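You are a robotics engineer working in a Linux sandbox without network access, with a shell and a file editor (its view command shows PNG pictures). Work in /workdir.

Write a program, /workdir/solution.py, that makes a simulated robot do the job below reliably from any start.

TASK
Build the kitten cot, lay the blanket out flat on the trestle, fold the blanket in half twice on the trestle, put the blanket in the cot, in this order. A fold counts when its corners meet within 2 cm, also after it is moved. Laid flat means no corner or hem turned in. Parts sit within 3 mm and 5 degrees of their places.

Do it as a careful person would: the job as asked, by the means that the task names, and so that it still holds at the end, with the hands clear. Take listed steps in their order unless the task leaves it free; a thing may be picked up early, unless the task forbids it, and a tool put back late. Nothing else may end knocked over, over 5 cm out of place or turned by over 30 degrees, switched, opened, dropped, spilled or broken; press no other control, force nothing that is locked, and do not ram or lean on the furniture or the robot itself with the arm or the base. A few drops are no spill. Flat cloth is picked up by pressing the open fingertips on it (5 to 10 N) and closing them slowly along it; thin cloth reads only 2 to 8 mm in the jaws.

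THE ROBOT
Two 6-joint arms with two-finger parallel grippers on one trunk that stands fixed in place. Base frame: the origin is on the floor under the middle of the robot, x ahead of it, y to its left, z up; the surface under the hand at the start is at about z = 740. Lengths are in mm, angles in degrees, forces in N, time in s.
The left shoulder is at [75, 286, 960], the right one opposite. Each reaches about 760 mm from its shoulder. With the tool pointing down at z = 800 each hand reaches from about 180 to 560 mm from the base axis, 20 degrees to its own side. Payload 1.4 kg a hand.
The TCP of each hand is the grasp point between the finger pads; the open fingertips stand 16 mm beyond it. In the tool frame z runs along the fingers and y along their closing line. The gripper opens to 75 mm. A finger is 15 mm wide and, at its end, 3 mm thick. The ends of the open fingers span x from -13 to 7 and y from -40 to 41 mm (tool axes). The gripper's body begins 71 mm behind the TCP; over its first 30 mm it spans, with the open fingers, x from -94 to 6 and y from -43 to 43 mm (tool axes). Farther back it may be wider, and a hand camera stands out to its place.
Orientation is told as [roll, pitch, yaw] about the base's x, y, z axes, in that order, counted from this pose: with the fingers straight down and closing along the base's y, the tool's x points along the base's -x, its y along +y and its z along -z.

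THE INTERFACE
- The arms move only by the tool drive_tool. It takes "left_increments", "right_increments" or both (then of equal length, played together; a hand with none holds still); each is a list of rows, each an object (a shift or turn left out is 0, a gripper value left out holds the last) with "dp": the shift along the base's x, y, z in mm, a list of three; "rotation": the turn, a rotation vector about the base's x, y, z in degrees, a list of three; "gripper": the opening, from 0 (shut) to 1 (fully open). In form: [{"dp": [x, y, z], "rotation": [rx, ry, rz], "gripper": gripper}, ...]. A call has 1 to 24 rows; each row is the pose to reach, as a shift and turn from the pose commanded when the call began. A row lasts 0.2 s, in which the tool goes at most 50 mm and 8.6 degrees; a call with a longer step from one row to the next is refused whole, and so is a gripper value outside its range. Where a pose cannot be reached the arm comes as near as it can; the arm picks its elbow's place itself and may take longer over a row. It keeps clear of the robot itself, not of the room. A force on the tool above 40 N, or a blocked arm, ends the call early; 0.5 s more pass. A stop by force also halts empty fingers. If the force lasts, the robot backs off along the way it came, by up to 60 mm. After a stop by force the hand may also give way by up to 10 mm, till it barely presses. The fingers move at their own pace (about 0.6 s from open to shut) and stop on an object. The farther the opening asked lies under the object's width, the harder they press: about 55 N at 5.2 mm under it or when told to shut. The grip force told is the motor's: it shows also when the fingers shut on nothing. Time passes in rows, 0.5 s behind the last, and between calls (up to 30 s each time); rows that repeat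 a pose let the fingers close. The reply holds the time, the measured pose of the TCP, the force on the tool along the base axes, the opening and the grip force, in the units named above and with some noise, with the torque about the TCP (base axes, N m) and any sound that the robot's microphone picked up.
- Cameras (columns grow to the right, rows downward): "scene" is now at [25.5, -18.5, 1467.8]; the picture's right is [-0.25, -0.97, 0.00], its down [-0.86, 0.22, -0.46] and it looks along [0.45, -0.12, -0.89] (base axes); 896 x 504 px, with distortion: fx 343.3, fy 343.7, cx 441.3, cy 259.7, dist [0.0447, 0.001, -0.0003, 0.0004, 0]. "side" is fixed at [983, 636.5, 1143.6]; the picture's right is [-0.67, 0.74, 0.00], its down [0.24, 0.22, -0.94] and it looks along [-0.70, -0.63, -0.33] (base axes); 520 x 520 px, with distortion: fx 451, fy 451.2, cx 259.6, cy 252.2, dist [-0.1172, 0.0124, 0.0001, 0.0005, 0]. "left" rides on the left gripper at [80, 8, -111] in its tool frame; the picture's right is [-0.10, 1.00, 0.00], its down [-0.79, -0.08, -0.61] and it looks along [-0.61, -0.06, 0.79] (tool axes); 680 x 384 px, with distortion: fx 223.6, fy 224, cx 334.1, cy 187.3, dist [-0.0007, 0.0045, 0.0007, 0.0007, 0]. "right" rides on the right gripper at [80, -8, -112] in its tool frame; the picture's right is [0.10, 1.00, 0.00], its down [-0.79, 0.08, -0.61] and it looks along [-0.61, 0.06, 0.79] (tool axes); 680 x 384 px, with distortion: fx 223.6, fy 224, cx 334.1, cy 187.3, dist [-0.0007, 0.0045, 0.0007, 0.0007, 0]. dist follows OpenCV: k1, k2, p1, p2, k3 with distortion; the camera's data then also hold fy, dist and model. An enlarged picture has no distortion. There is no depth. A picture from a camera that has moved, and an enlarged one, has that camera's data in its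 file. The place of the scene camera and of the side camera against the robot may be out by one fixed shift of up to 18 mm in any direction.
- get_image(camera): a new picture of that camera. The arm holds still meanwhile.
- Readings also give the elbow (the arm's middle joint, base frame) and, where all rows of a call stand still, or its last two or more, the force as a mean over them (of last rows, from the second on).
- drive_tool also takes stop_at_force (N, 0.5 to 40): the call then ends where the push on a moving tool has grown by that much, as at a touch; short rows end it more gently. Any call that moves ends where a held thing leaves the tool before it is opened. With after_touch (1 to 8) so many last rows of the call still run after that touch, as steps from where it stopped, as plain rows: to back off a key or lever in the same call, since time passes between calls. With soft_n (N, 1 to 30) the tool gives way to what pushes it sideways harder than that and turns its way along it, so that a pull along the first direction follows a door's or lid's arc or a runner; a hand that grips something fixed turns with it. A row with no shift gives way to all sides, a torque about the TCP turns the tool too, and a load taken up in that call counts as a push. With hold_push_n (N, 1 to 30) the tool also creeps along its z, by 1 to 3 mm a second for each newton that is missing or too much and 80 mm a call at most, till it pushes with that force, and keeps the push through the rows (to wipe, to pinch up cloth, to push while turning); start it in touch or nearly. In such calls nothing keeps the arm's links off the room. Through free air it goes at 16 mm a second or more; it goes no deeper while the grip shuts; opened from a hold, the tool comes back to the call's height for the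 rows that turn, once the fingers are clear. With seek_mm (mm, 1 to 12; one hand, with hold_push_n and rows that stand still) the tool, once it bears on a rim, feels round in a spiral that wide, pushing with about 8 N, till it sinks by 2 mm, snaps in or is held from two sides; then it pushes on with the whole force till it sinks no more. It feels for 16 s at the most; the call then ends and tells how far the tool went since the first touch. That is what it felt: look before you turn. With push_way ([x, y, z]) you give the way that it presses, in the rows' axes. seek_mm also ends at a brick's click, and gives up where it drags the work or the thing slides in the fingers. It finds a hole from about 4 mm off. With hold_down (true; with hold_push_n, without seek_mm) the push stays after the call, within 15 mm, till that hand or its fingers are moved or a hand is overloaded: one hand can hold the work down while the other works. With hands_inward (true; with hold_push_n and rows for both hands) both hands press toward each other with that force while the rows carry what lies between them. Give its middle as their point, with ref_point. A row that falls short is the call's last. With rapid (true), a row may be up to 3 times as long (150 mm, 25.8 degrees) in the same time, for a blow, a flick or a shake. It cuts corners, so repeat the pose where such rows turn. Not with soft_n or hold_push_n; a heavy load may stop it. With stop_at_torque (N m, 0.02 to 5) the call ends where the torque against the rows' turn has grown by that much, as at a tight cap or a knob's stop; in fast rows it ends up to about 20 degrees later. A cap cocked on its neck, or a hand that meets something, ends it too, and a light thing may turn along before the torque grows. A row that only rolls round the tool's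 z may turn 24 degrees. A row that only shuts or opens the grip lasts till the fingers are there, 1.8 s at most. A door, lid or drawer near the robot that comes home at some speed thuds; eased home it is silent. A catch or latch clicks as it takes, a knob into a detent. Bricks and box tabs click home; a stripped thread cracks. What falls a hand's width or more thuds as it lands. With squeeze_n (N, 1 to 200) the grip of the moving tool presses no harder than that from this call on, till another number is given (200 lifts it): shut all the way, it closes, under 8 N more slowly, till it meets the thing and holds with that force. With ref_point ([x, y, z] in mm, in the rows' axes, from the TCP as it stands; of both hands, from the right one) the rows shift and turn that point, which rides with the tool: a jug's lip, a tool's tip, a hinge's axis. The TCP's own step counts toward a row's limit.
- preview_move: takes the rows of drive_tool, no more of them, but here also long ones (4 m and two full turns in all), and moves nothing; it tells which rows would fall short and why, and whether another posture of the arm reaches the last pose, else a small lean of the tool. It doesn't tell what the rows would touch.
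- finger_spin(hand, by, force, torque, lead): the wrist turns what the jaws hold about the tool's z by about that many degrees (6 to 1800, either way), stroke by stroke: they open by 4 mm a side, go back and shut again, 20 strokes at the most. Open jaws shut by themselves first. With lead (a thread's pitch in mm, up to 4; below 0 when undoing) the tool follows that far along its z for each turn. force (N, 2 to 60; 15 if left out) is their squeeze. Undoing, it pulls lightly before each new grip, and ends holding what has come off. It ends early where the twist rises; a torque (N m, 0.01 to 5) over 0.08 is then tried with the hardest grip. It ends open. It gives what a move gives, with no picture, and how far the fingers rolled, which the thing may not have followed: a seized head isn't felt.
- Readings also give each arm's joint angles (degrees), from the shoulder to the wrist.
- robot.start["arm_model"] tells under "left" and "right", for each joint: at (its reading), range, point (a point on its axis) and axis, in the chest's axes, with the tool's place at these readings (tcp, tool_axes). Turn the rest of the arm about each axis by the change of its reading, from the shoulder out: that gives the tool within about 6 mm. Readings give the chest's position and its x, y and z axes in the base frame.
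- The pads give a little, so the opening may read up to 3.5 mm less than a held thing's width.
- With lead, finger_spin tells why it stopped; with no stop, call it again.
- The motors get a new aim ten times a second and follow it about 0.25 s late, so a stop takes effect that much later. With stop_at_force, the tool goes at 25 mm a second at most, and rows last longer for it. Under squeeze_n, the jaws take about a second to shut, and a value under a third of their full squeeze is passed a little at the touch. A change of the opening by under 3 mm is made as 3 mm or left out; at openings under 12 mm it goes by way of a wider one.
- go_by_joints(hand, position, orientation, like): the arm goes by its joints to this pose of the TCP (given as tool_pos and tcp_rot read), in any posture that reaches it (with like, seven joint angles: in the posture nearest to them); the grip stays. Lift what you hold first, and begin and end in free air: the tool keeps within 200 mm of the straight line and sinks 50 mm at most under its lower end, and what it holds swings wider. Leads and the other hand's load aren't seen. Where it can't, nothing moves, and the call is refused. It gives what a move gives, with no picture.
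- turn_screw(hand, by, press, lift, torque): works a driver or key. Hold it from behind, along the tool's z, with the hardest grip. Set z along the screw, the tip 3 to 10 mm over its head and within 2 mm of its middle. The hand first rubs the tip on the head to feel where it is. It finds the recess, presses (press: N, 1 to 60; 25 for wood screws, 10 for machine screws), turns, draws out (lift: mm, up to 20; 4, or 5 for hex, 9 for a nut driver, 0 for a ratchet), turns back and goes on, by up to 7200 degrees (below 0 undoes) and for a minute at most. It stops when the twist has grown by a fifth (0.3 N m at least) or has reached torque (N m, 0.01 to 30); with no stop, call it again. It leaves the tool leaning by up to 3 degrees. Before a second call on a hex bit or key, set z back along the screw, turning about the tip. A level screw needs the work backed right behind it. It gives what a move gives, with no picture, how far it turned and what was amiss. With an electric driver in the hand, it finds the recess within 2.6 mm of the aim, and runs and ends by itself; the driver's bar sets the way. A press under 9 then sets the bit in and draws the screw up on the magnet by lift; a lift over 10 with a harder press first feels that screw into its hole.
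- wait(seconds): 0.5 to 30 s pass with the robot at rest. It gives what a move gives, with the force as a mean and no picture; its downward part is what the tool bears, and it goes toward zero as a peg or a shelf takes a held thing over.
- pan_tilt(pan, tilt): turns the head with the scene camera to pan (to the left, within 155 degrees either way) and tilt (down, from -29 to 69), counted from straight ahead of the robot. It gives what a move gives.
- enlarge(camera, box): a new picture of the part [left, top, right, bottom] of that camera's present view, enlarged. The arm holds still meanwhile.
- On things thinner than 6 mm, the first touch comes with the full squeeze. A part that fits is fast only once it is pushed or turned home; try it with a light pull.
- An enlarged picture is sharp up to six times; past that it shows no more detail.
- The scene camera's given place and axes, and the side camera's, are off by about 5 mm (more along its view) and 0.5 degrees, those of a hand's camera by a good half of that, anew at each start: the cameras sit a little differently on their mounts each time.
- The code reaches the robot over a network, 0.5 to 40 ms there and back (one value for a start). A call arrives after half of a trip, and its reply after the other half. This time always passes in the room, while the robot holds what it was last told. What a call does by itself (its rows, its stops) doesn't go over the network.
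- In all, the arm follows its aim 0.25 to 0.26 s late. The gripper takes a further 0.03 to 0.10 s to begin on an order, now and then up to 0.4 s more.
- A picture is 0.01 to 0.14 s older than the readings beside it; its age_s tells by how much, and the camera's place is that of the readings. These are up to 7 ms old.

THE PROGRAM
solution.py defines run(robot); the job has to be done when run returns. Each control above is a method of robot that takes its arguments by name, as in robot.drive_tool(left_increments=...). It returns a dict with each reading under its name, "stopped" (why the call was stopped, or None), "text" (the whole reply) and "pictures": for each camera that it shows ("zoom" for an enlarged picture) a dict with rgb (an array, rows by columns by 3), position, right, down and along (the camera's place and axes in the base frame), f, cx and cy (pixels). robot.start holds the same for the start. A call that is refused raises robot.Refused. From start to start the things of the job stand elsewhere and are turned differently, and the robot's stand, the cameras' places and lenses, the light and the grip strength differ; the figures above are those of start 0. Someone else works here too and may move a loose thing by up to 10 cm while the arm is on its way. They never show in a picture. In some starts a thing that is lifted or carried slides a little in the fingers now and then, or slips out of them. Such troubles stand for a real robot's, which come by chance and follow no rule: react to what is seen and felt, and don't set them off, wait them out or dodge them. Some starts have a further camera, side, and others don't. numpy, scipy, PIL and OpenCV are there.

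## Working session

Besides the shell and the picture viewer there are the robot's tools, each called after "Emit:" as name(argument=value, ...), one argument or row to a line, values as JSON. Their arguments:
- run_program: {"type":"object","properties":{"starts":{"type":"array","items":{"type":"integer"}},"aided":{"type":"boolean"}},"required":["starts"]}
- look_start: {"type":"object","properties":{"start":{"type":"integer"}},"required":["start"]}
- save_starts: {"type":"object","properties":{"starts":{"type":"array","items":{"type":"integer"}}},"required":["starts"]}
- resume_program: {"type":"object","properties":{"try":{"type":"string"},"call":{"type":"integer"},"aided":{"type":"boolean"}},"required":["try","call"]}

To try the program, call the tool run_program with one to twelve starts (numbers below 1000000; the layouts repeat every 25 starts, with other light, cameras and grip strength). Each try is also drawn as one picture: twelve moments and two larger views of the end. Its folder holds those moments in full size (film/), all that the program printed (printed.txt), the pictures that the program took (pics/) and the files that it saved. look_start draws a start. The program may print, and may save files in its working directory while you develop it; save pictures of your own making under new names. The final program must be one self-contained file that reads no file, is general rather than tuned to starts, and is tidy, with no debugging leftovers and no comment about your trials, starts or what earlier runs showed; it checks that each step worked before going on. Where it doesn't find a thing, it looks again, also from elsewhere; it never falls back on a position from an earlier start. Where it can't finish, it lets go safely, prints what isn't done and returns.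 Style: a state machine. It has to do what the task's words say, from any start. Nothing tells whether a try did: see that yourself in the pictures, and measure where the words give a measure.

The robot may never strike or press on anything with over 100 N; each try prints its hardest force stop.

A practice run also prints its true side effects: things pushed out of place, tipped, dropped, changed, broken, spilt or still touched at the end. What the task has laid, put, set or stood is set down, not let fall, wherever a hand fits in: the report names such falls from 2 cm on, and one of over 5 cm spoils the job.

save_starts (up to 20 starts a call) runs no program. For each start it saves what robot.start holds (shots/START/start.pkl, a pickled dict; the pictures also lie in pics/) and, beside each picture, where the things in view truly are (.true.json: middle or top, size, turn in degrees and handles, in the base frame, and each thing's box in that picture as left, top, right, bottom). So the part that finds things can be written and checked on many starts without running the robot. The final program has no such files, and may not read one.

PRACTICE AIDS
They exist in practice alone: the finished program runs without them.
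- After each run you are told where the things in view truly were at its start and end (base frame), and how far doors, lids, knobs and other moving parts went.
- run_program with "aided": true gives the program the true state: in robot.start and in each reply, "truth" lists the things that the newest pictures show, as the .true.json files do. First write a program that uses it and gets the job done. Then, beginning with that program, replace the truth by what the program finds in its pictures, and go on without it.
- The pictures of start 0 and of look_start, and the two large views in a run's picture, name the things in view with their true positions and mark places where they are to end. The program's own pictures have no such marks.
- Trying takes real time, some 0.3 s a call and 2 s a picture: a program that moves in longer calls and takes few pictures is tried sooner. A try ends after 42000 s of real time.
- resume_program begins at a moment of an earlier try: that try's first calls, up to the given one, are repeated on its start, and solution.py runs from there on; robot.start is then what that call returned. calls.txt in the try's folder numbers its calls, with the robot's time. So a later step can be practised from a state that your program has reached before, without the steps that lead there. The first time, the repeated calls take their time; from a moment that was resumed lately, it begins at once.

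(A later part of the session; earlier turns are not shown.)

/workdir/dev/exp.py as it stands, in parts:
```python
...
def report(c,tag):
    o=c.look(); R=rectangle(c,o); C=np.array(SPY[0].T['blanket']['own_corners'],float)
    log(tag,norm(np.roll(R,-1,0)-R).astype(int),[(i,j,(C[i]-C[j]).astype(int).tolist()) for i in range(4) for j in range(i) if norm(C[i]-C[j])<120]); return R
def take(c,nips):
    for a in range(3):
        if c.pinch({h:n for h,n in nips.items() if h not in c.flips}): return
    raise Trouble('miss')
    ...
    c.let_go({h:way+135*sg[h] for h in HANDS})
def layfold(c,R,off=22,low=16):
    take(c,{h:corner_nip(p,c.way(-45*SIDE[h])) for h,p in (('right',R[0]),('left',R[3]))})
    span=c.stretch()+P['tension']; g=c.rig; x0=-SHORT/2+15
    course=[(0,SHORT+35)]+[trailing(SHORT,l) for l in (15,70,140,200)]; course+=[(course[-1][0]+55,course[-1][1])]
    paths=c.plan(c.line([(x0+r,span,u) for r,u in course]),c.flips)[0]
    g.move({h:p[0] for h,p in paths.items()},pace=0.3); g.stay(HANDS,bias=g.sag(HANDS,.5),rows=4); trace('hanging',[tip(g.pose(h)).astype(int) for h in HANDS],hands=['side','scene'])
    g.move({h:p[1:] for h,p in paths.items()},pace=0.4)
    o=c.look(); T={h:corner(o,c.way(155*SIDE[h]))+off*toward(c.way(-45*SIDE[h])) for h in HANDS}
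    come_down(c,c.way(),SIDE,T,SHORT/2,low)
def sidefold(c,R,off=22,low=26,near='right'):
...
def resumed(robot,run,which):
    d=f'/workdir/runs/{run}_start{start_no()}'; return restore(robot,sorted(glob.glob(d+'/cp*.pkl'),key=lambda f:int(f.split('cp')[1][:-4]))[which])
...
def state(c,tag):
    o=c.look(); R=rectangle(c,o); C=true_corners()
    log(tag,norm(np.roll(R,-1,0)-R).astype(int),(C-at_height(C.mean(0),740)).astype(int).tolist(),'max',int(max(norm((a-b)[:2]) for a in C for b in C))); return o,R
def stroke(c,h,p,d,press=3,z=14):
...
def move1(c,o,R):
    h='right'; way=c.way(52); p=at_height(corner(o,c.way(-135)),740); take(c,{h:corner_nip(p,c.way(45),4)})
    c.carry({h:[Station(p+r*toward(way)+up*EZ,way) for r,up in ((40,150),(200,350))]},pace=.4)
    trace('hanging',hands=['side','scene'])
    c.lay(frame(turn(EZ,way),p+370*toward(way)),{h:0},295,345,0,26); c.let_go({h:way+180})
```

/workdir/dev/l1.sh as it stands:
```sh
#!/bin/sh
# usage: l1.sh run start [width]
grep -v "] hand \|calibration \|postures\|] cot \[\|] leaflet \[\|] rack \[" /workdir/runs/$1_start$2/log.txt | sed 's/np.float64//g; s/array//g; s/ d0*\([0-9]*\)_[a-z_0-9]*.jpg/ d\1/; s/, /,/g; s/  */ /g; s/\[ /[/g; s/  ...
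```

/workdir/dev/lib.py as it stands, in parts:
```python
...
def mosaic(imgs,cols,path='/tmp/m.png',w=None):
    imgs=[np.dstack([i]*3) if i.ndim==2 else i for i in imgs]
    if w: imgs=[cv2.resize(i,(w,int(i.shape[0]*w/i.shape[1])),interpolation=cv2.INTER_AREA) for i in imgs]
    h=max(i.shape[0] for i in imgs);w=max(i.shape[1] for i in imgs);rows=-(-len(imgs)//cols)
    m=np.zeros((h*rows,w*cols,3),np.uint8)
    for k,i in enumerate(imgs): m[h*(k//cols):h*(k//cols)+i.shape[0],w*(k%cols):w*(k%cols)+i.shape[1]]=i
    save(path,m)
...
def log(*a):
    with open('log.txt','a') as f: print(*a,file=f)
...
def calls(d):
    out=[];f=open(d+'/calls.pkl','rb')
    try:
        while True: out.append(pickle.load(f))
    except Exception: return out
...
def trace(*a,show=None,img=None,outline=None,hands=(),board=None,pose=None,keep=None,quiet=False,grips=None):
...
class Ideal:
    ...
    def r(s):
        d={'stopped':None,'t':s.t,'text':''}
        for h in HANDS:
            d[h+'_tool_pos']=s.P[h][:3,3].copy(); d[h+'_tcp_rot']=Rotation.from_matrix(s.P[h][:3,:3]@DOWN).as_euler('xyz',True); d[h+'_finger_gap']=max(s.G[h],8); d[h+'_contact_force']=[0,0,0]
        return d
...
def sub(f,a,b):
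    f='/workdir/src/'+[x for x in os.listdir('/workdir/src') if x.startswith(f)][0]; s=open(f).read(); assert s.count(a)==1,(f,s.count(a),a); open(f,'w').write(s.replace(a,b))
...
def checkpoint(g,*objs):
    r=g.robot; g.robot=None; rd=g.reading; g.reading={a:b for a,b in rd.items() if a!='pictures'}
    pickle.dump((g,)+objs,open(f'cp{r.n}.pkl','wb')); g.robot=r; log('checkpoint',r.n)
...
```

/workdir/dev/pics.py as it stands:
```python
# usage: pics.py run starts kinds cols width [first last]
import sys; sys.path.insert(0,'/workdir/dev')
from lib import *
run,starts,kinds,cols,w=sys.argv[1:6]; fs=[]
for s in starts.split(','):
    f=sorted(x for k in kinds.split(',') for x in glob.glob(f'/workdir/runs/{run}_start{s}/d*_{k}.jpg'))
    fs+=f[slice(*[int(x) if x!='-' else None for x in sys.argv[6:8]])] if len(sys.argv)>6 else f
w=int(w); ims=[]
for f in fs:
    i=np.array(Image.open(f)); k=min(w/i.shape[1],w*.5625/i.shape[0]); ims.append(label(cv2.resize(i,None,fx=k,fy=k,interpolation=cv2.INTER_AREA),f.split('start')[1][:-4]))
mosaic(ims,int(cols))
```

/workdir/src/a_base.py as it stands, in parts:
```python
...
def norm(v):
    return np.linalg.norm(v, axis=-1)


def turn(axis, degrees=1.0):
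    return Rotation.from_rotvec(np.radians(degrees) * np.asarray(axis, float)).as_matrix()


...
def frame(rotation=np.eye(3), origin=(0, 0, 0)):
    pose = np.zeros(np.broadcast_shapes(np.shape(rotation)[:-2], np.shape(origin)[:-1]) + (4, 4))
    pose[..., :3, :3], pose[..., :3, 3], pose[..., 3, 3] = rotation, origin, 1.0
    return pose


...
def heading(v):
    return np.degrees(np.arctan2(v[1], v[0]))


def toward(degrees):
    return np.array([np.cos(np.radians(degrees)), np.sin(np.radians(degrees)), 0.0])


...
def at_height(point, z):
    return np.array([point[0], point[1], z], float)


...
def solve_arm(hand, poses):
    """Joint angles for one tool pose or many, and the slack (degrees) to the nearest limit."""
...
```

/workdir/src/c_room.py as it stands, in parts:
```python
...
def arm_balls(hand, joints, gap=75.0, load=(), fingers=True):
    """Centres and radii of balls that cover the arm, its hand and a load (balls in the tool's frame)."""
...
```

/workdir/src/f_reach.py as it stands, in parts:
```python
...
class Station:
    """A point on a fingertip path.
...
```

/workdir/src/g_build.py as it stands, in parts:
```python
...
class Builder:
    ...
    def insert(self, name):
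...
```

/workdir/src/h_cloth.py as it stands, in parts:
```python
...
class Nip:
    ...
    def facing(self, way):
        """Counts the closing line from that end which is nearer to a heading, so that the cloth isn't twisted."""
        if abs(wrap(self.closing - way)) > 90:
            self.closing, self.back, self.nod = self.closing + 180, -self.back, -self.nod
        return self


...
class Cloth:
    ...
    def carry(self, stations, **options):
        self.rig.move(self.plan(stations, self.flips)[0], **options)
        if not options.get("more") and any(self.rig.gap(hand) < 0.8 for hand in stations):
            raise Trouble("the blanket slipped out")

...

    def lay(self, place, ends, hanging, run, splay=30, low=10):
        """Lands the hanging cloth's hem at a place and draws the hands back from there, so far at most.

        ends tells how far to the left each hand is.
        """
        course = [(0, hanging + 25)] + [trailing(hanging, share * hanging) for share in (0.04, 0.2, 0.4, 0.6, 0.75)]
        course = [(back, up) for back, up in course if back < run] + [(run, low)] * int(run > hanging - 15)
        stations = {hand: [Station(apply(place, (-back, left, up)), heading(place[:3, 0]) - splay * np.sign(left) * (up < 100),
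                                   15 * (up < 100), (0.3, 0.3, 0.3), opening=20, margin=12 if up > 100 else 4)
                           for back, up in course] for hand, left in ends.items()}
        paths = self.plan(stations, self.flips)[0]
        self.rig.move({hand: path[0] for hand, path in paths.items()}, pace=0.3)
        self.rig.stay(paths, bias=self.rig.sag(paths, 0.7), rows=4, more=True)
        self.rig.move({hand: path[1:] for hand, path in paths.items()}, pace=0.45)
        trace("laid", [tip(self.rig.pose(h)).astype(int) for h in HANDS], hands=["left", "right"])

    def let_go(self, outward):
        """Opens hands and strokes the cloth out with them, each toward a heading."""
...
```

View /tmp/m.png

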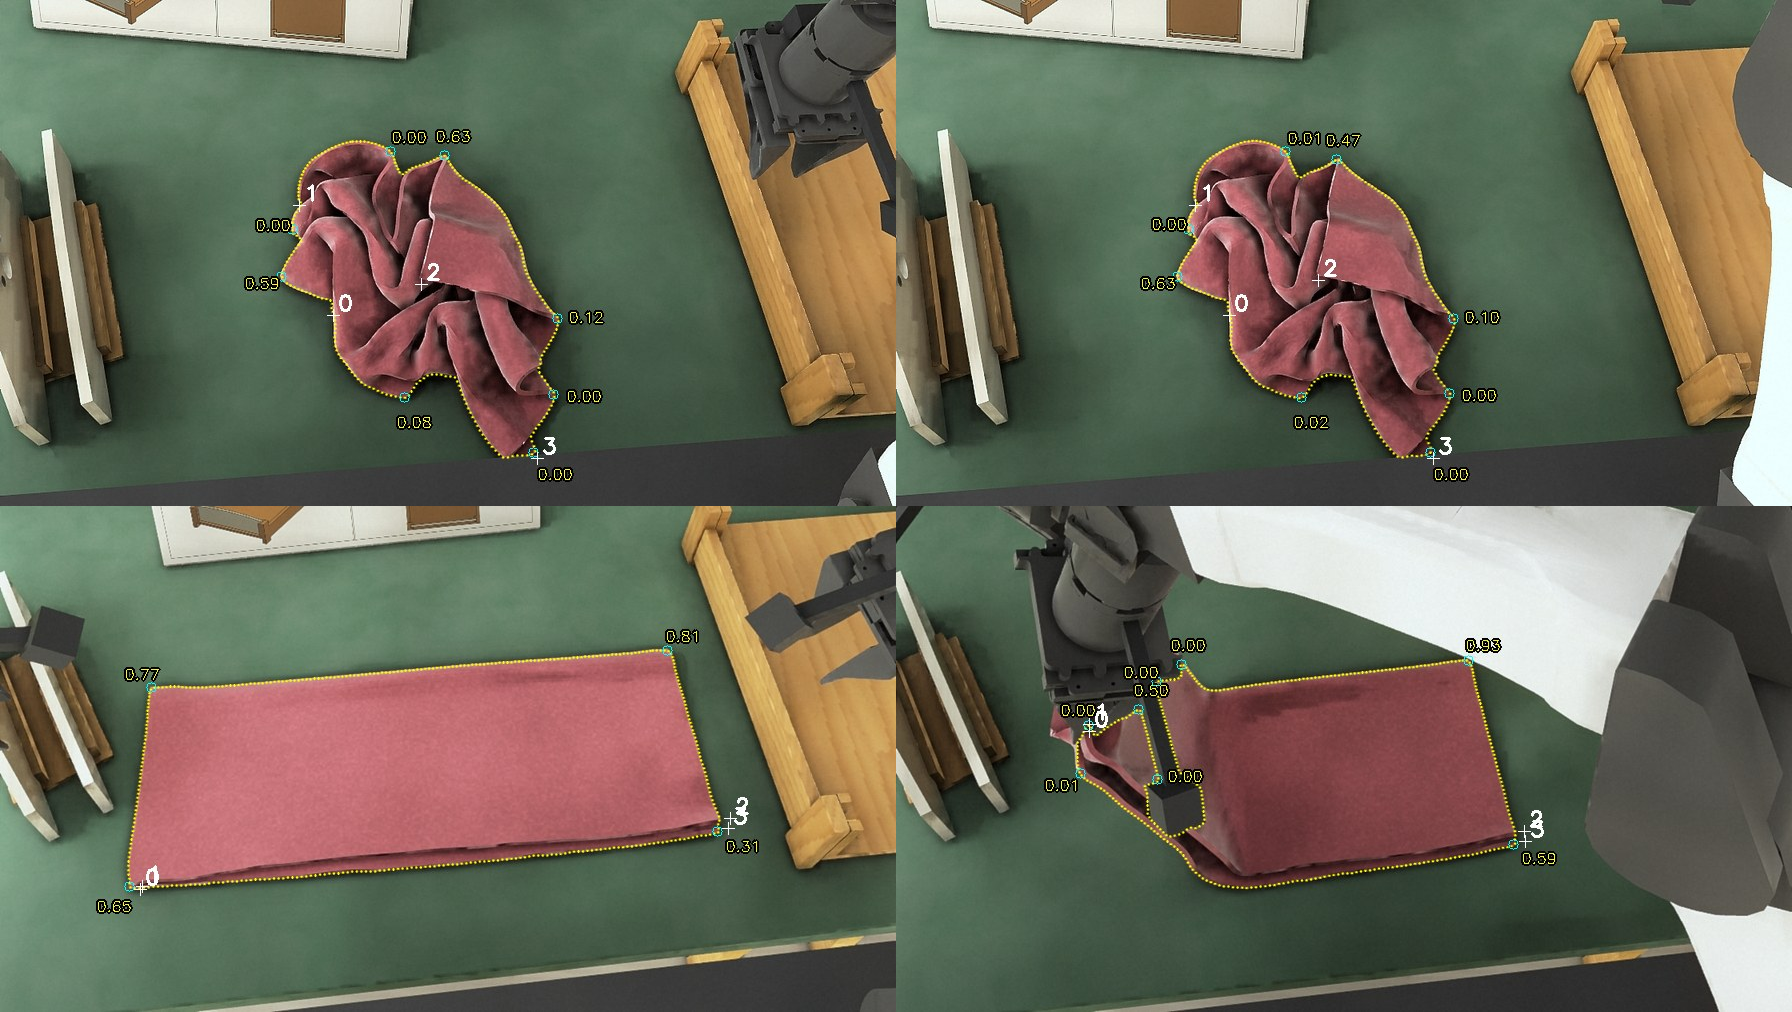

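```bash
cd /workdir && python3 - <<'E'
import sys; sys.path.insert(0,'dev')
from lib import *
D=[];seen=set();F=[]
for d in glob.glob('runs/01[0-9]_*')+glob.glob('runs/02*'):
    if not os.path.exists(d+'/calls.pkl'): continue
    for c in calls(d):
        for o in c[3].get('truth',[]):
            if o['name']=='blanket' and str(o['corners']) not in seen:
                seen.add(str(o['corners']))
                A=np.array(o['corners']);B=np.array(o['own_corners']); x=norm(A[:,None]-B).ravel(); D+=list(x[(x>0)&(x<130)])
                if o['lies_open']>=0.98: F.append(np.sort(norm(B-np.roll(B,1,0))))
h=np.histogram(D,np.arange(0,131,1.5))
print(len(seen)); print(' '.join(f'{b:.0f}:{n}' for n,b in zip(h[0],h[1]+.75)))
print(np.percentile(F,[10,50,90],axis=0))
E
```

```text
1781
1:0 2:2 4:4 5:4 7:10 8:21 10:9 11:15 13:116 14:194 16:313 17:297 19:148 20:82 22:68 23:97 25:91 26:97 28:99 29:104 31:165 32:165 34:96 35:105 37:94 38:62 40:40 41:47 43:57 44:42 46:55 47:65 49:70 50:42 52:45 53:45 55:53 56:40 58:22 59:43 61:26 62:27 64:71 65:73 67:59 68:36 70:21 71:30 73:51 74:46 76:58 77:58 79:66 80:56 82:78 83:73 85:20 86:34 88:41 89:37 91:32 92:26 94:50 95:47 97:46 98:60 100:38 101:41 103:28 104:44 106:47 107:48 109:43 110:55 112:48 113:51 115:53 116:54 118:40 119:31 121:45 122:54 124:51 125:49 127:52 128:72 130:46
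[[355.3 385.9 490.8 506.8]
 [374.2 392.1 501.5 513.3]
 [393.  394.3 504.9 516.6]]
```

```bash
cd /workdir && python3 - <<'E'
import sys; sys.path.insert(0,'dev')
from lib import *
ims=[np.array(Image.open('runs/019_start1/pics/'+f+'.png').convert('RGB')) for f in ('146_left','147_right','136_zoom','140_side')]
ims[0]=cv2.resize(ims[0][:300,130:550],None,fx=1.8,fy=1.8,interpolation=cv2.INTER_CUBIC);ims[1]=cv2.resize(ims[1][:300,130:550],None,fx=1.8,fy=1.8,interpolation=cv2.INTER_CUBIC)
mosaic(ims,2)
for c in calls('runs/019_start1'):
    for o in c[3].get('truth',[]):
        if o['name']=='blanket' and c[1]=='enlarge': print(c[0],o['top_z'],o['corners'])
E
```

```text
1 761.0 [[607.0, -363.0, 743.0], [636.0, 151.0, 755.0], [264.0, 178.0, 750.0], [220.0, -325.0, 752.0]]
6 802.0 [[605.0, -362.0, 743.0], [651.0, 154.0, 743.0], [309.0, 181.0, 776.0], [249.0, -324.0, 788.0]]
7 802.0 [[605.0, -362.0, 743.0], [651.0, 154.0, 743.0], [309.0, 181.0, 776.0], [249.0, -324.0, 788.0]]
17 886.0 [[611.0, -330.0, 866.0], [613.0, 191.0, 871.0], [310.0, 204.0, 747.0], [296.0, -310.0, 757.0]]
19 886.0 [[611.0, -330.0, 866.0], [613.0, 191.0, 871.0], [310.0, 204.0, 747.0], [296.0, -310.0, 757.0]]
27 758.0 [[292.0, -305.0, 753.0], [487.0, -313.0, 744.0], [495.0, 204.0, 751.0], [299.0, 210.0, 745.0]]
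32 793.0 [[293.0, -300.0, 753.0], [488.0, -307.0, 744.0], [458.0, 206.0, 773.0], [332.0, 206.0, 782.0]]
33 793.0 [[293.0, -300.0, 753.0], [488.0, -307.0, 744.0], [458.0, 206.0, 773.0], [332.0, 206.0, 782.0]]
38 981.0 [[290.0, -215.0, 753.0], [486.0, -214.0, 744.0], [470.0, 120.0, 977.0], [293.0, 112.0, 964.0]]
46 773.0 [[461.0, -247.0, 762.0], [483.0, 9.0, 748.0], [286.0, 26.0, 758.0], [274.0, -249.0, 748.0]]
```

View /tmp/m.png

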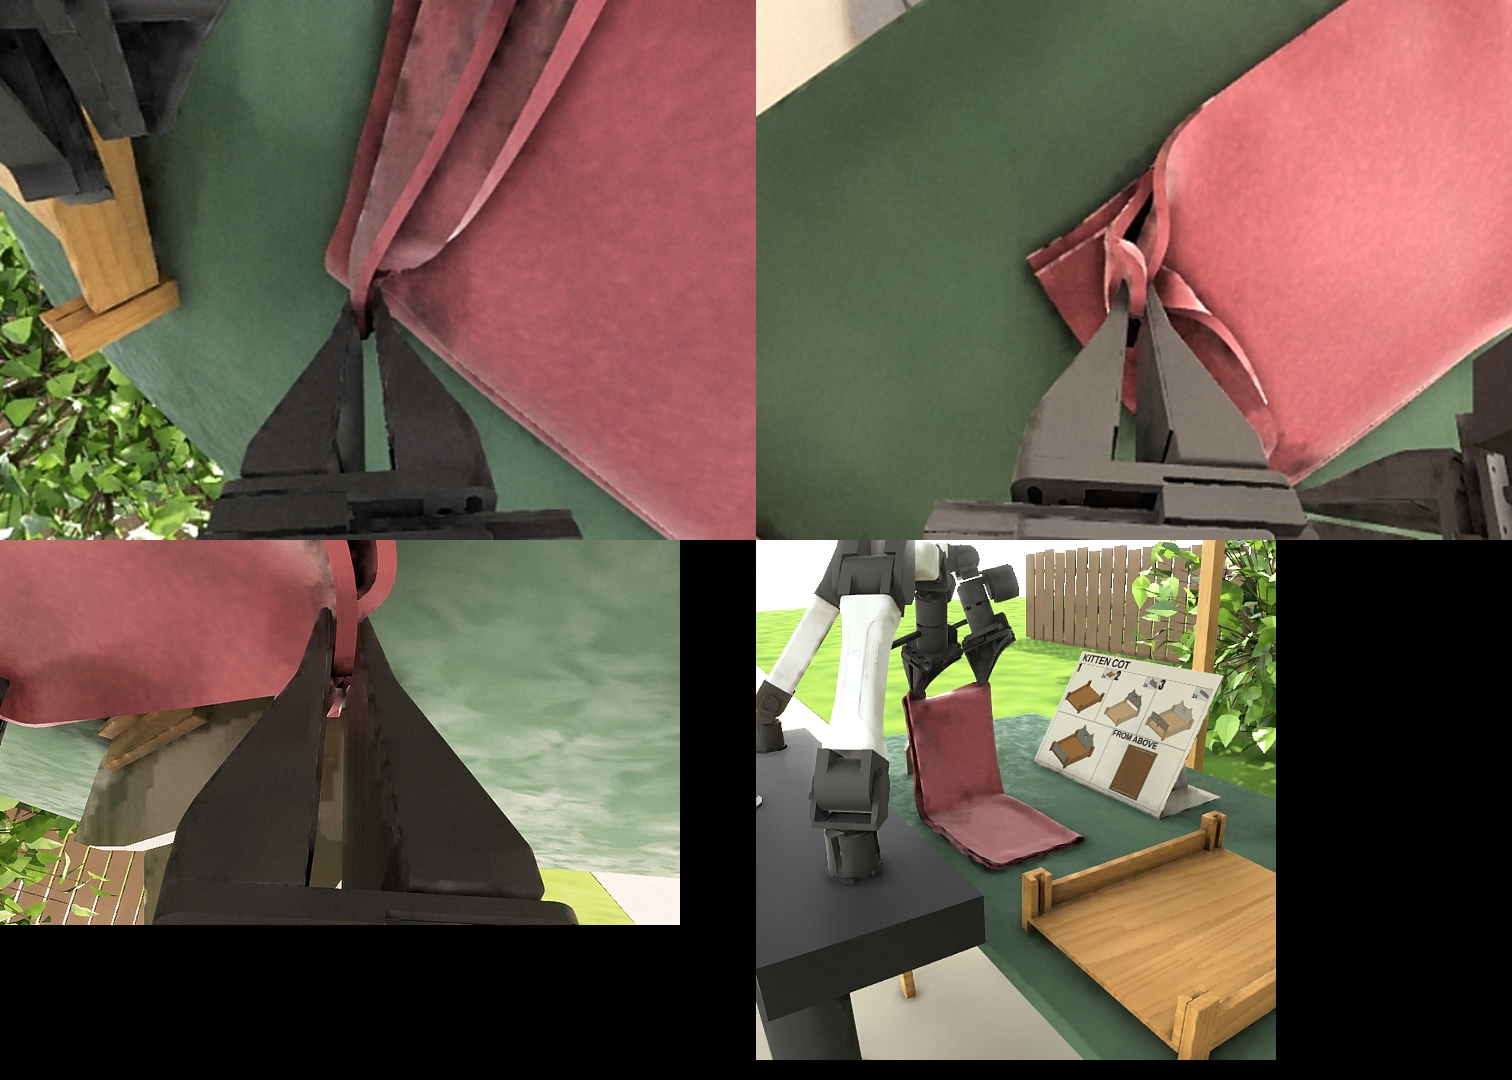

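```bash
cd /workdir && cat >> dev/exp.py <<'E'
def move3(c,o,R,share=.5,depth=48):
    h='right'; way=c.way(90); p=at_height(R[3]+share*(R[2]-R[3]),740)
    take(c,{h:Nip(p-depth*toward(way),way+180,depth+18,nod=15).facing(way)})
    c.carry({h:[Station(p-r*toward(way)+up*EZ,way) for r,up in ((40,120),(120,230),(260,300))]},pace=.4)
    trace('hanging',hands=['side','scene'])
    c.lay(frame(turn(EZ,way+180),p-280*toward(way)),{h:0},235,280,0,26,turned=180); c.let_go({h:way})
def pop():
    L=open('/workdir/dev/queue.txt').read().strip().split('\n'); open('/workdir/dev/queue.txt','w').write('\n'.join(L[1:])); log('BEGIN',time.ctime(),L[0]); return L[0]
E
python3 - <<'E'
import sys; sys.path.insert(0,'dev')
from lib import *
sub('h','splay=30, low=10):','splay=30, low=10, turned=0):')
sub('h','heading(place[:3, 0]) - splay','heading(place[:3, 0]) + turned - splay')
s=open('dev/exp.py').read()
s=s.replace("def layfold(c,R,off=22,low=16):","def layfold(c,R,off=22,low=16,delta=0):").replace("+off*toward(c.way(-45*SIDE[h])) for h in HANDS}","+off*toward(c.way(-45*SIDE[h]))+delta*toward(c.way(-90)) for h in HANDS}")
s=s.replace("(C-at_height(C.mean(0),740)).astype(int).tolist()","(C-at_height(C[3],740)).astype(int).tolist()")
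open('dev/exp.py','w').write(s)
E
cat > solution.py <<'E'
import sys; sys.path.insert(0,'/workdir/dev')
from exp import *
@guard
def run(robot):
    exec(pop(),{**globals(),'robot':robot}); log('END',time.ctime())
E
cat > dev/queue.txt <<'E'
g,sc,b,c,home=resumed(robot,'019',1); move3(c,*state(c,'STATE')); move3(c,*state(c,'FOLD m3'),.35); state(c,'FOLD m3')
g,sc,b,c,home=resumed(robot,'018',-1); layfold(c,report(c,'STATE'),delta=13); R=report(c,'FOLD1'); checkpoint(g,sc,b,c,home); sidefold(c,R); o,R=state(c,'FOLD2'); checkpoint(g,sc,b,c,home); move1(c,o,R); state(c,'FOLD m1')
E
ls runs/018_start1/cp*
```

```text
runs/018_start1/cp77.pkl
runs/018_start1/cp94.pkl
```

Emit:
resume_program(
  try="019_start1",
  call=123,
  aided=true,
)

```text
start 1: the program ran to its end; ended at 305 s after 31 calls; force stops 0; side effects: none; picture: runs/022_start1/film.png
truly, at the start (base frame, mm): headboard middle [470.0, 336.0, 820.0], turned 25.0 degrees; footboard middle [492.0, 290.0, 781.0], turned 25.0 degrees; blanket middle [458.0, -65.0, 763.0], its own corners [[430.0, 16.0, 743.0], [577.0, 16.0, 752.0], [407.0, -172.0, 749.0], [282.0, -104.0, 743.0]], 25% lying open; trestle top [580.0, -50.0, 740.0], turned -90.0 degrees; cot top [435.0, -470.0, 768.0], turned -90.0 degrees; board rack middle [481.0, 313.0, 753.0], turned 25.0 degrees; kitten cot middle [435.0, -470.0, 782.0], turned -90.0 degrees
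truly, at the end (base frame, mm): headboard middle [470.0, 336.0, 820.0], turned 25.0 degrees; footboard middle [492.0, 290.0, 781.0], turned 25.0 degrees; blanket middle [370.0, -25.0, 759.0], its own corners [[246.0, -114.0, 743.0], [269.0, -152.0, 743.0], [332.0, -96.0, 743.0], [359.0, -81.0, 743.0]], 23% lying open; trestle top [580.0, -50.0, 740.0], turned -90.0 degrees; cot top [441.0, -517.0, 768.0], turned -91.0 degrees; cot leaflet middle [759.0, -4.0, 873.0], turned -89.0 degrees; kitten cot middle [441.0, -517.0, 782.0], turned -91.0 degrees
```

Emit:
resume_program(
  try="018_start1",
  call=77,
  aided=true,
)

```text
start 1: the program ran to its end; ended at 159 s after 4 calls; force stops 0; side effects: none; picture: runs/023_start1/film.png
truly, at the start (base frame, mm): headboard middle [470.0, 336.0, 820.0], turned 25.0 degrees; footboard middle [492.0, 290.0, 781.0], turned 25.0 degrees; blanket middle [458.0, -65.0, 763.0], its own corners [[430.0, 16.0, 743.0], [577.0, 16.0, 752.0], [407.0, -172.0, 749.0], [282.0, -104.0, 743.0]], 25% lying open; trestle top [580.0, -50.0, 740.0], turned -90.0 degrees; cot top [435.0, -470.0, 768.0], turned -90.0 degrees; board rack middle [481.0, 313.0, 753.0], turned 25.0 degrees; kitten cot middle [435.0, -470.0, 782.0], turned -90.0 degrees
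truly, at the end (base frame, mm): headboard middle [470.0, 336.0, 820.0], turned 25.0 degrees; footboard middle [492.0, 290.0, 781.0], turned 25.0 degrees; blanket middle [439.0, -90.0, 743.0], its own corners [[625.0, 150.0, 743.0], [264.0, 178.0, 750.0], [220.0, -325.0, 752.0], [607.0, -363.0, 743.0]], 99% lying open; trestle top [580.0, -50.0, 740.0], turned -90.0 degrees; cot top [441.0, -517.0, 768.0], turned -91.0 degrees; board rack middle [481.0, 313.0, 753.0], turned 25.0 degrees; kitten cot middle [441.0, -517.0, 782.0], turned -91.0 degrees
```

```bash
cd /workdir && sh dev/l1.sh 022 1 230 | grep -v "pressed\|blanket"; sh dev/l1.sh 023 1 230 | grep -v "pressed\|blanket"; python3 dev/pics.py 022 1 blanket,pinched,hanging,laid 3 620; cp /tmp/m.png /tmp/m2.png;  python3 dev/pics.py 023 1 blanket 3 620
```

```text
BEGIN Sun Jan 3 12:59:39 2027 g,sc,b,c,home=resumed(robot,'019',1); move3(c,*state(c,'STATE')); move3(c,*state(c,'FOLD m3'),.35); state(c,'FOLD m3')
STATE [205 261 201 284] [[0,-1,19],[-9,-29,8],[6,-1,8],[0,0,3]] max 31
7 257s pinched [44,16,8,0.5,0,12,5] [('r',9.0,([0,17,34]))] CORNER [[212,-95,-26]] d2
9 262s hanging TRUE [[313,-236,813],[328,-246,771],[329,-235,790],[327,-229,785]] 0.07 d3
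14 270s laid [([19, 531,1050]),([391, 24,770])] TRUE [[276,-157,757],[278,-190,745],[285,-151,748],[289,-141,743]] 0.20 d4
FOLD m3 [197 274 157 250] [[-12,-16,18],[-11,-49,6],[-4,-9,8],[0,0,3]] max 50
21 285s pinched [44,16,8,0.5,0,12,5] [('r',12.5,([1,12,33]))] CORNER [[148,-100,-30]] d6
23 290s hanging TRUE [[307,-216,836],[312,-244,805],[329,-196,826],[367,-176,816]] 0.08 d7
28 298s laid [([19, 531,1050]),([390, 47,767])] TRUE [[245,-125,743],[268,-162,743],[328,-97,743],[359,-93,743]] 0.21 d8
FOLD m3 [206 260 195 272] [[-113,-33,3],[-90,-71,3],[-27,-15,3],[0,0,3]] max 117
END Sun Jan 3 13:03:02 2027
BEGIN Sun Jan 3 13:03:32 2027 g,sc,b,c,home=resumed(robot,'018',-1); layfold(c,report(c,'STATE'),delta=13); R=report(c,'FOLD1'); checkpoint(g,sc,b,c,home); sidefold(c,R); o,R=state(c,'FOLD2'); checkpoint(g,sc,b,c,home); move1(c,o,
STATE [391 513 396 514] []
 # 2 drive_tool 157.8 ["left hand out of reach,approached as far as the arm can: row 6 (row 6: the arm would meet the robot's body; short by 14.0 mm and 1.0 degrees)",'right hand out of reach,approached as far as the arm can: row 
 # 3 go_by_joints 158.5 ['stops so far: 1']
3 158s stand left True ((0.3162277660168559),(0.1000000000000067)) 
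 # 4 go_by_joints 159.2 ['stops so far: 1']
4 159s stand right True ((0.14142135623732158),(0.0)) 
EXC Stopped("stopped in row 6 (left hand): the arm was blocked (arm near the robot's body); the commanded pose is now the measured one") [('run',5),('<module>',1),('layfold',55),('take',43),('pinch',98),('move',153),('play',115),(
```

View /tmp/m2.png

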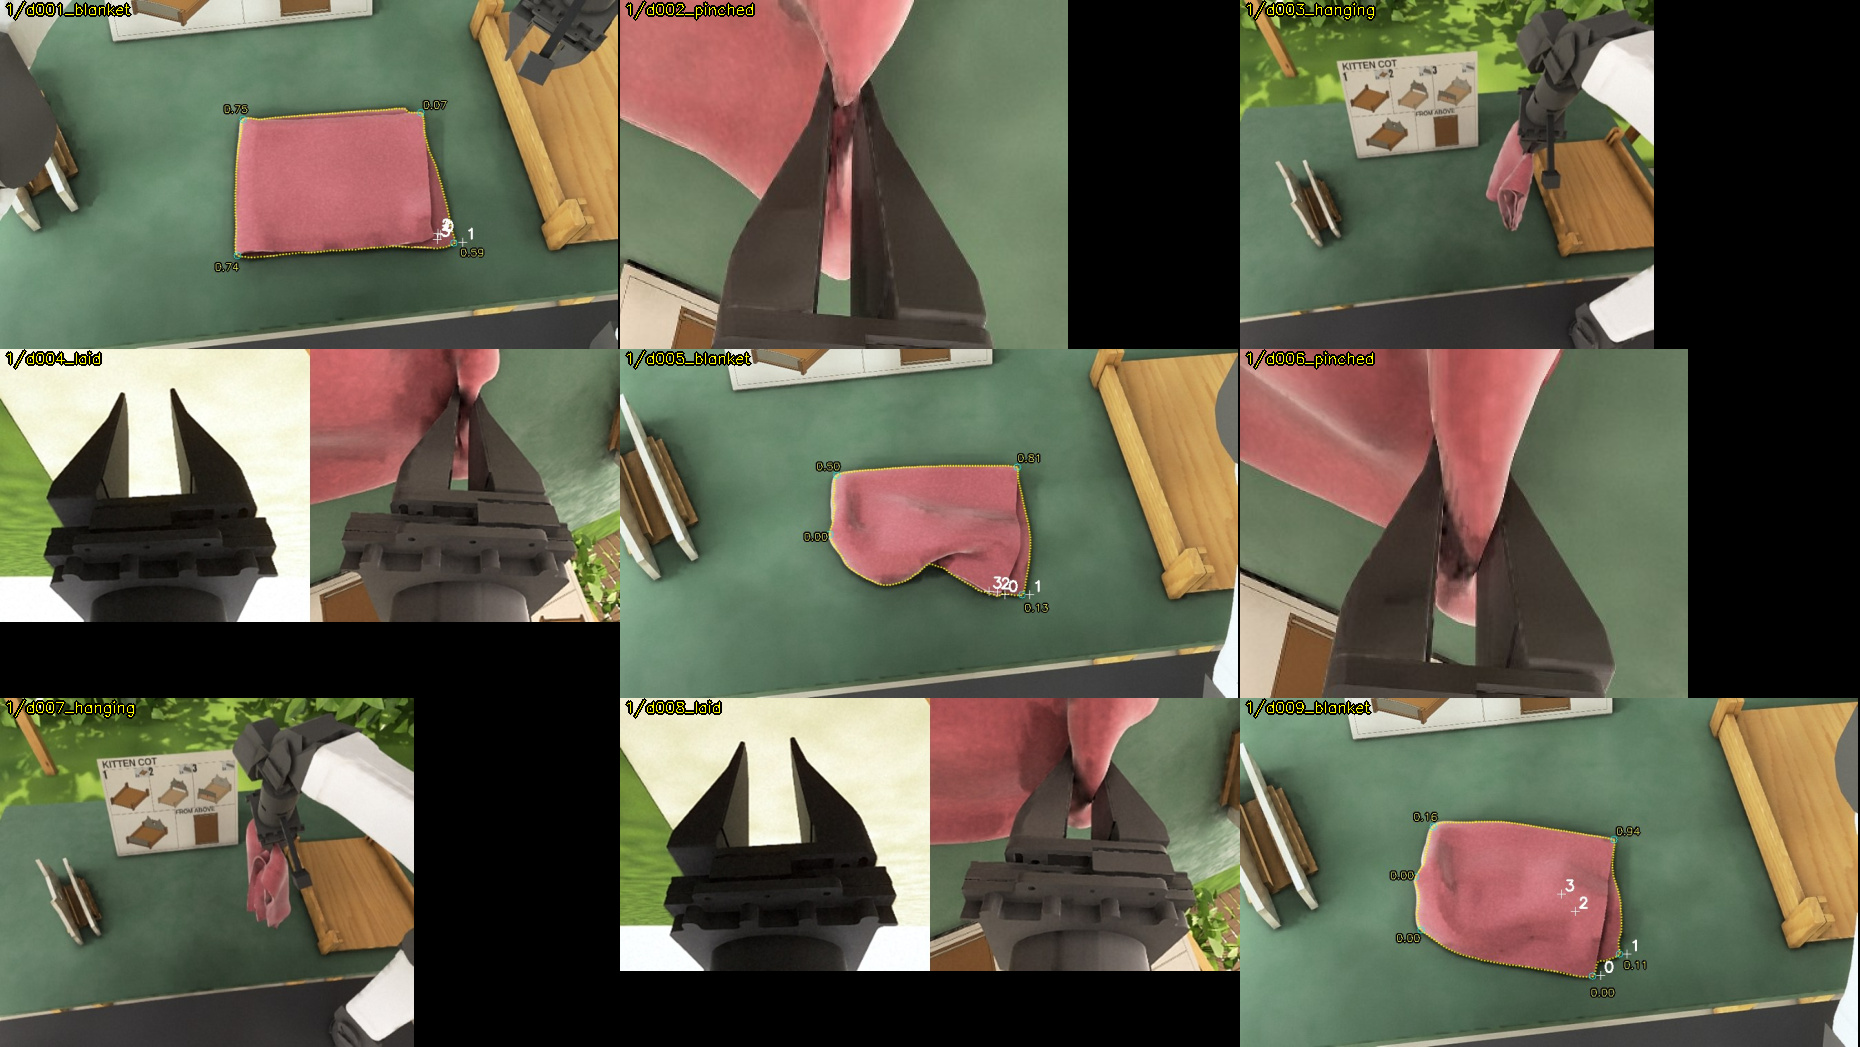

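View /tmp/m.png

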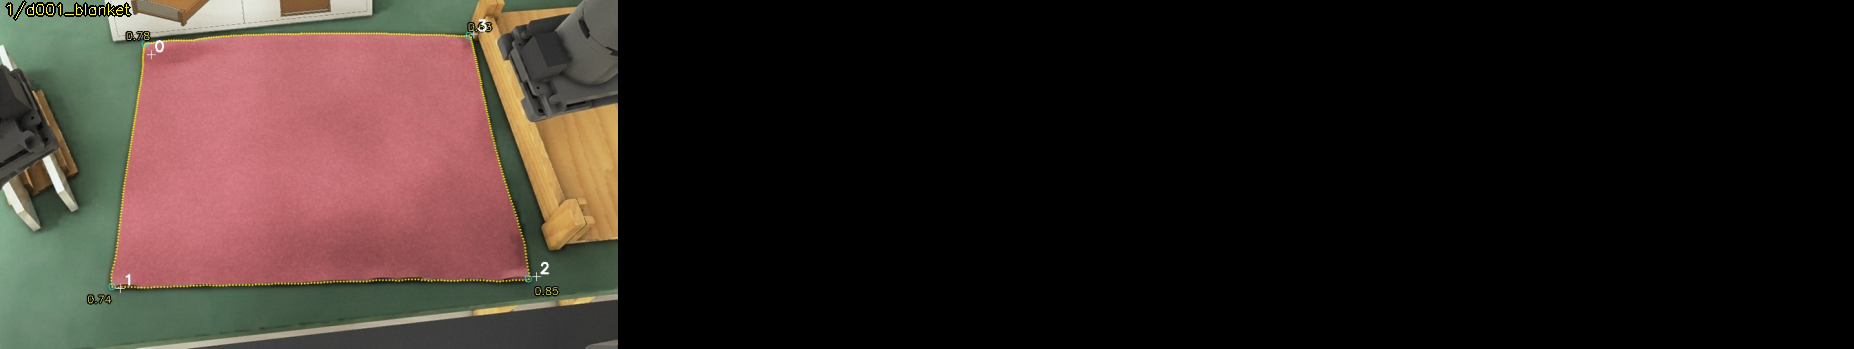

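```bash
cd /workdir && cat > dev/queue.txt <<'E'
g,sc,b,c,home=resumed(robot,'018',0); layfold(c,report(c,'STATE'),delta=13); R=report(c,'FOLD1'); checkpoint(g,sc,b,c,home); sidefold(c,R); o,R=state(c,'FOLD2'); checkpoint(g,sc,b,c,home); move1(c,o,R); state(c,'FOLD m1')
E
```

```text
(no output)
```

Emit:
resume_program(
  try="018_start1",
  call=77,
  aided=true,
)

```text
start 1: the program ran to its end; ended at 227 s after 35 calls; force stops 0; side effects: none; picture: runs/024_start1/film.png
truly, at the start (base frame, mm): headboard middle [470.0, 336.0, 820.0], turned 25.0 degrees; footboard middle [492.0, 290.0, 781.0], turned 25.0 degrees; blanket middle [458.0, -65.0, 763.0], its own corners [[430.0, 16.0, 743.0], [577.0, 16.0, 752.0], [407.0, -172.0, 749.0], [282.0, -104.0, 743.0]], 25% lying open; trestle top [580.0, -50.0, 740.0], turned -90.0 degrees; cot top [435.0, -470.0, 768.0], turned -90.0 degrees; board rack middle [481.0, 313.0, 753.0], turned 25.0 degrees; kitten cot middle [435.0, -470.0, 782.0], turned -90.0 degrees
truly, at the end (base frame, mm): headboard middle [470.0, 336.0, 820.0], turned 25.0 degrees; footboard middle [492.0, 290.0, 781.0], turned 25.0 degrees; blanket middle [389.0, -59.0, 746.0], its own corners [[298.0, 207.0, 745.0], [294.0, 190.0, 750.0], [296.0, -324.0, 756.0], [289.0, -308.0, 751.0]], 52% lying open; trestle top [580.0, -50.0, 740.0], turned -90.0 degrees; cot top [441.0, -517.0, 768.0], turned -91.0 degrees; board rack middle [481.0, 313.0, 753.0], turned 25.0 degrees; cot leaflet middle [759.0, -4.0, 873.0], turned -89.0 degrees
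```

```bash
cd /workdir && sh dev/l1.sh 024 1 260 | grep -v "pressed\|BEGIN";  python3 dev/pics.py 024 1 blanket,laid 3 620 1 -
```

```text
1 0s blanket 1.02 TRUE [[625,150,743],[264,178,750],[220,-325,752],[607,-363,743]] 0.99 d1
STATE [391 513 396 514] []
7 172s pinched [44,16,8,0.5,0,12,5] [('r',2.6,([-11, -2, 44])),('l',2.9,([-10, 8, 42]))] CORNER [[-14,-25,16]] CORNER [[5,-11,9]] d2
10 179s taut 544.16 493.40 
14 185s hanging [([261, 190,1156]),([256,-298,1154])] TRUE [[234,209,795],[247,178,1163],[242,-329,1164],[245,-305,780]] 0.07 d3
19 191s blanket 1.24 TRUE [[305,204,747],[611,169,880],[607,-330,880],[296,-310,757]] 0.83 d4
24 199s laid [(([326,180,756]),([3,-3, 0]),([0.1, 0.4,-0.9])),(([315,-300, 754]),([0, 2,-1]),([-0. ,-0.3,-1.]))] TRUE [[302,204,745],[322,163,763],[336,-324,769],[293,-308,757]] 0.51 d5
27 204s blanket 0.53 TRUE [[298,207,745],[294,190,750],[296,-324,756],[289,-308,751]] 0.52 d6
FOLD1 [197 521 201 535] [(1,0,[-4,-17,5]),(3,2,[-7,16,-5])]
checkpoint 27
 # 31 drive_tool 224.0 ['right hand out of reach,approached as far as the arm can: row 3 (row 3: the arm would meet the other arm; short by 31.0 mm and 3.0 degrees)']
 # 32 drive_tool 225.2 ['left hand out of reach,approached as far as the arm can: row 1 (row 1: the arm would meet the other arm; short by 18.0 mm and 8.0 degrees)']
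 # 33 drive_tool 225.9 ['stops so far: 1','stopped in row 1 (left hand): the arm was blocked (arm near the other arm); the commanded pose is now the measured one']
 # 34 go_by_joints 226.6 ['stops so far: 1']
34 226s stand left True ((0.10000000000002274),(0.0)) 
34 226s stand right False ((0.0),(0.0)) 
EXC Stopped('stopped in row 1 (left hand): the arm was blocked (arm near the other arm); the commanded pose is now the measured one') [('run',5),('<module>',1),('sidefold',65),('take',43),('pinch',101),('stay',157),('move',153),('play',115),('_send',138)]
```

View /tmp/m.png

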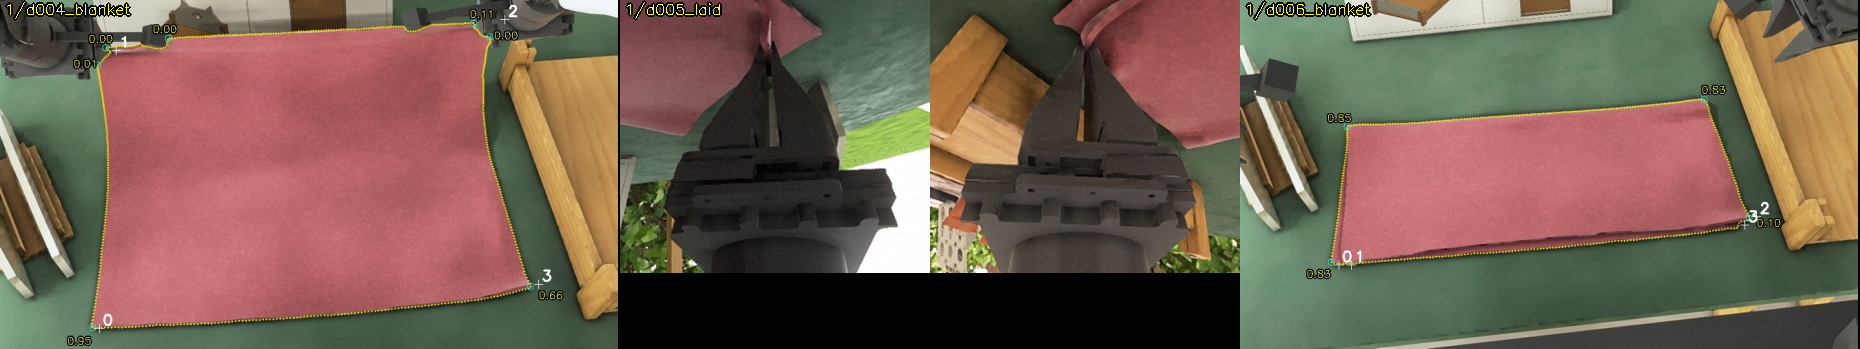

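```bash
cd /workdir && python3 - <<'E'
import sys; sys.path.insert(0,'dev')
from lib import *
def told(r,h): return frame(Rotation.from_euler("xyz", r[h + "_tcp_rot"], True).as_matrix()@DOWN,r[h+'_tool_pos'])
for d in sorted(glob.glob('runs/0*')):
    if not os.path.exists(d+'/calls.pkl'): continue
    for c in calls(d):
        r=c[3]
        if 'other arm' in r['text'] and c[1]=='drive_tool':
            n=len(next(iter(c[2].values())))
            B=[arm_balls(h,solve_arm(h,told(r,h))[0],r[h+'_finger_gap']) for h in HANDS]
            D=norm(B[0][0][:,None]-B[1][0])-B[0][1][:,None]-B[1][1]; i=np.unravel_index(D.argmin(),D.shape)
            print(d[5:],c[0],n,int(D.min()),int(i[0]),int(i[1]),[re.sub(' out of reach, approached as far as the arm can|the arm would meet the other arm; ','',l)[:90] for l in r['text'].split('\n') if 'other arm' in l])
r=calls('runs/024_start1')[31][3]
for h in HANDS: print(told(r,h)[:3])
E
ls runs/024_start1/film
```

```text
016_start4 65 24 36 18 30 ['right hand: row 22 (row 22: short by 22.0 mm and 1.0 degrees)']
017_start0 185 18 7 15 11 ['right hand: row 13 (row 13: short by 9.0 mm and 3.0 degrees)']
017_start0 188 10 5 15 11 ['right hand: row 5 (row 5: short by 13.0 mm and 2.0 degrees)']
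017_start15 26 24 59 18 30 ['right hand: row 22 (row 22: short by 22.0 mm and 2.0 degrees)']
018_start10 144 21 15 33 26 ['left hand: row 14 (row 14: short by 4.0 mm and 0.0 degrees)']
018_start12 140 19 7 10 3 ['left hand: row 19 (row 19: short by 5.0 mm and 0.0 degrees)']
018_start12 145 16 29 11 3 ['left hand: row 6 (row 6: short by 14.0 mm and 2.0 degrees)']
018_start12 149 24 29 11 4 ['right hand: row 20 (row 20: short by 11.0 mm and 2.0 degrees)', 'stopped in row 20 (left hand): the force on the tool passed its limit at 50 N (the reading']
018_start13 82 15 28 11 10 ['left hand: row 5 (row 5: short by 10.0 mm and 1.0 degrees)']
018_start13 85 14 26 11 10 ['right hand: row 3 (row 3: short by 3.0 mm and 0.0 degrees)']
018_start13 86 24 13 11 18 ['left hand: row 6 (row 6: short by 4.0 mm and 1.0 degrees)']
018_start13 91 12 14 11 18 ['left hand: row 2 (row 2: short by 23.0 mm and 4.0 degrees)']
018_start2 166 20 25 10 6 ['left hand: row 18 (row 18: short by 10.0 mm and 3.0 degrees)']
018_start2 167 7 24 10 6 ['right hand: row 1 (row 1: short by 7.0 mm and 0.0 degrees)']
018_start2 168 19 24 10 6 ['left hand: row 13 (row 13: short by 5.0 mm and 0.0 degrees)']
018_start2 174 19 24 10 6 ['left hand: row 17 (row 17: short by 9.0 mm and 0.0 degrees)']
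018_start21 133 24 40 11 6 ['left hand: row 20 (row 20: short by 7.0 mm and 1.0 degrees)']
018_start21 140 24 -2 18 4 ['left hand: row 5 (row 5: short by 6.0 mm and 1.0 degrees)']
018_start21 141 22 -2 18 4 ['left hand: row 1 (row 1: short by 45.0 mm and 6.0 degrees)']
018_start4 93 24 -1 15 4 ['left hand: row 17 (row 17: short by 11.0 mm and 3.0 degrees)']
018_start7 154 24 11 10 3 ['left hand: row 2 (row 2: short by 15.0 mm and 2.0 degrees)']
018_start7 155 13 8 10 3 ['left hand: row 1 (row 1: short by 19.0 mm and 6.0 degrees)']
018_start7 156 8 8 10 3 ['left hand: row 2 (row 2: short by 9.0 mm and 6.0 degrees)']
018_start7 157 17 7 10 3 ['left hand: row 12 (row 12: short by 4.0 mm and 0.0 degrees)']
018_start7 159 24 8 10 3 ['left hand: row 1 (row 1: short by 9.0 mm and 1.0 degrees)']
018_start7 160 8 8 10 3 ['left hand: row 1 (row 1: short by 3.0 mm and 2.0 degrees)']
018_start7 161 17 10 10 3 ['left hand: row 12 (row 12: short by 4.0 mm and 0.0 degrees)']
020_start13 32 9 26 4 11 ['right hand: row 7 (row 7: short by 6.0 mm and 2.0 degrees)']
024_start1 31 24 0 18 10 ['right hand: row 3 (row 3: short by 31.0 mm and 3.0 degrees)']
024_start1 32 11 2 18 10 ['left hand: row 1 (row 1: short by 18.0 mm and 8.0 degrees)']
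024_start1 33 8 1 18 10 ['stopped in row 1 (left hand): the arm was blocked (arm near the other arm); the commanded ']
[[   0.1   -1.     0.2  327. ]
 [  -1.    -0.1   -0.1  224.6]
 [   0.1   -0.2   -1.  1012.1]]
[[ -0.5  -0.8   0.3 360.9]
 [ -0.7   0.6   0.4 168.5]
 [ -0.5  -0.   -0.9 851.3]]
00_156s.png
01_164s.png
02_164s.png
03_173s.png
04_184s.png
05_185s.png
06_185s.png
07_192s.png
08_203s.png
09_218s.png
10_218s.png
11_227s.png
```

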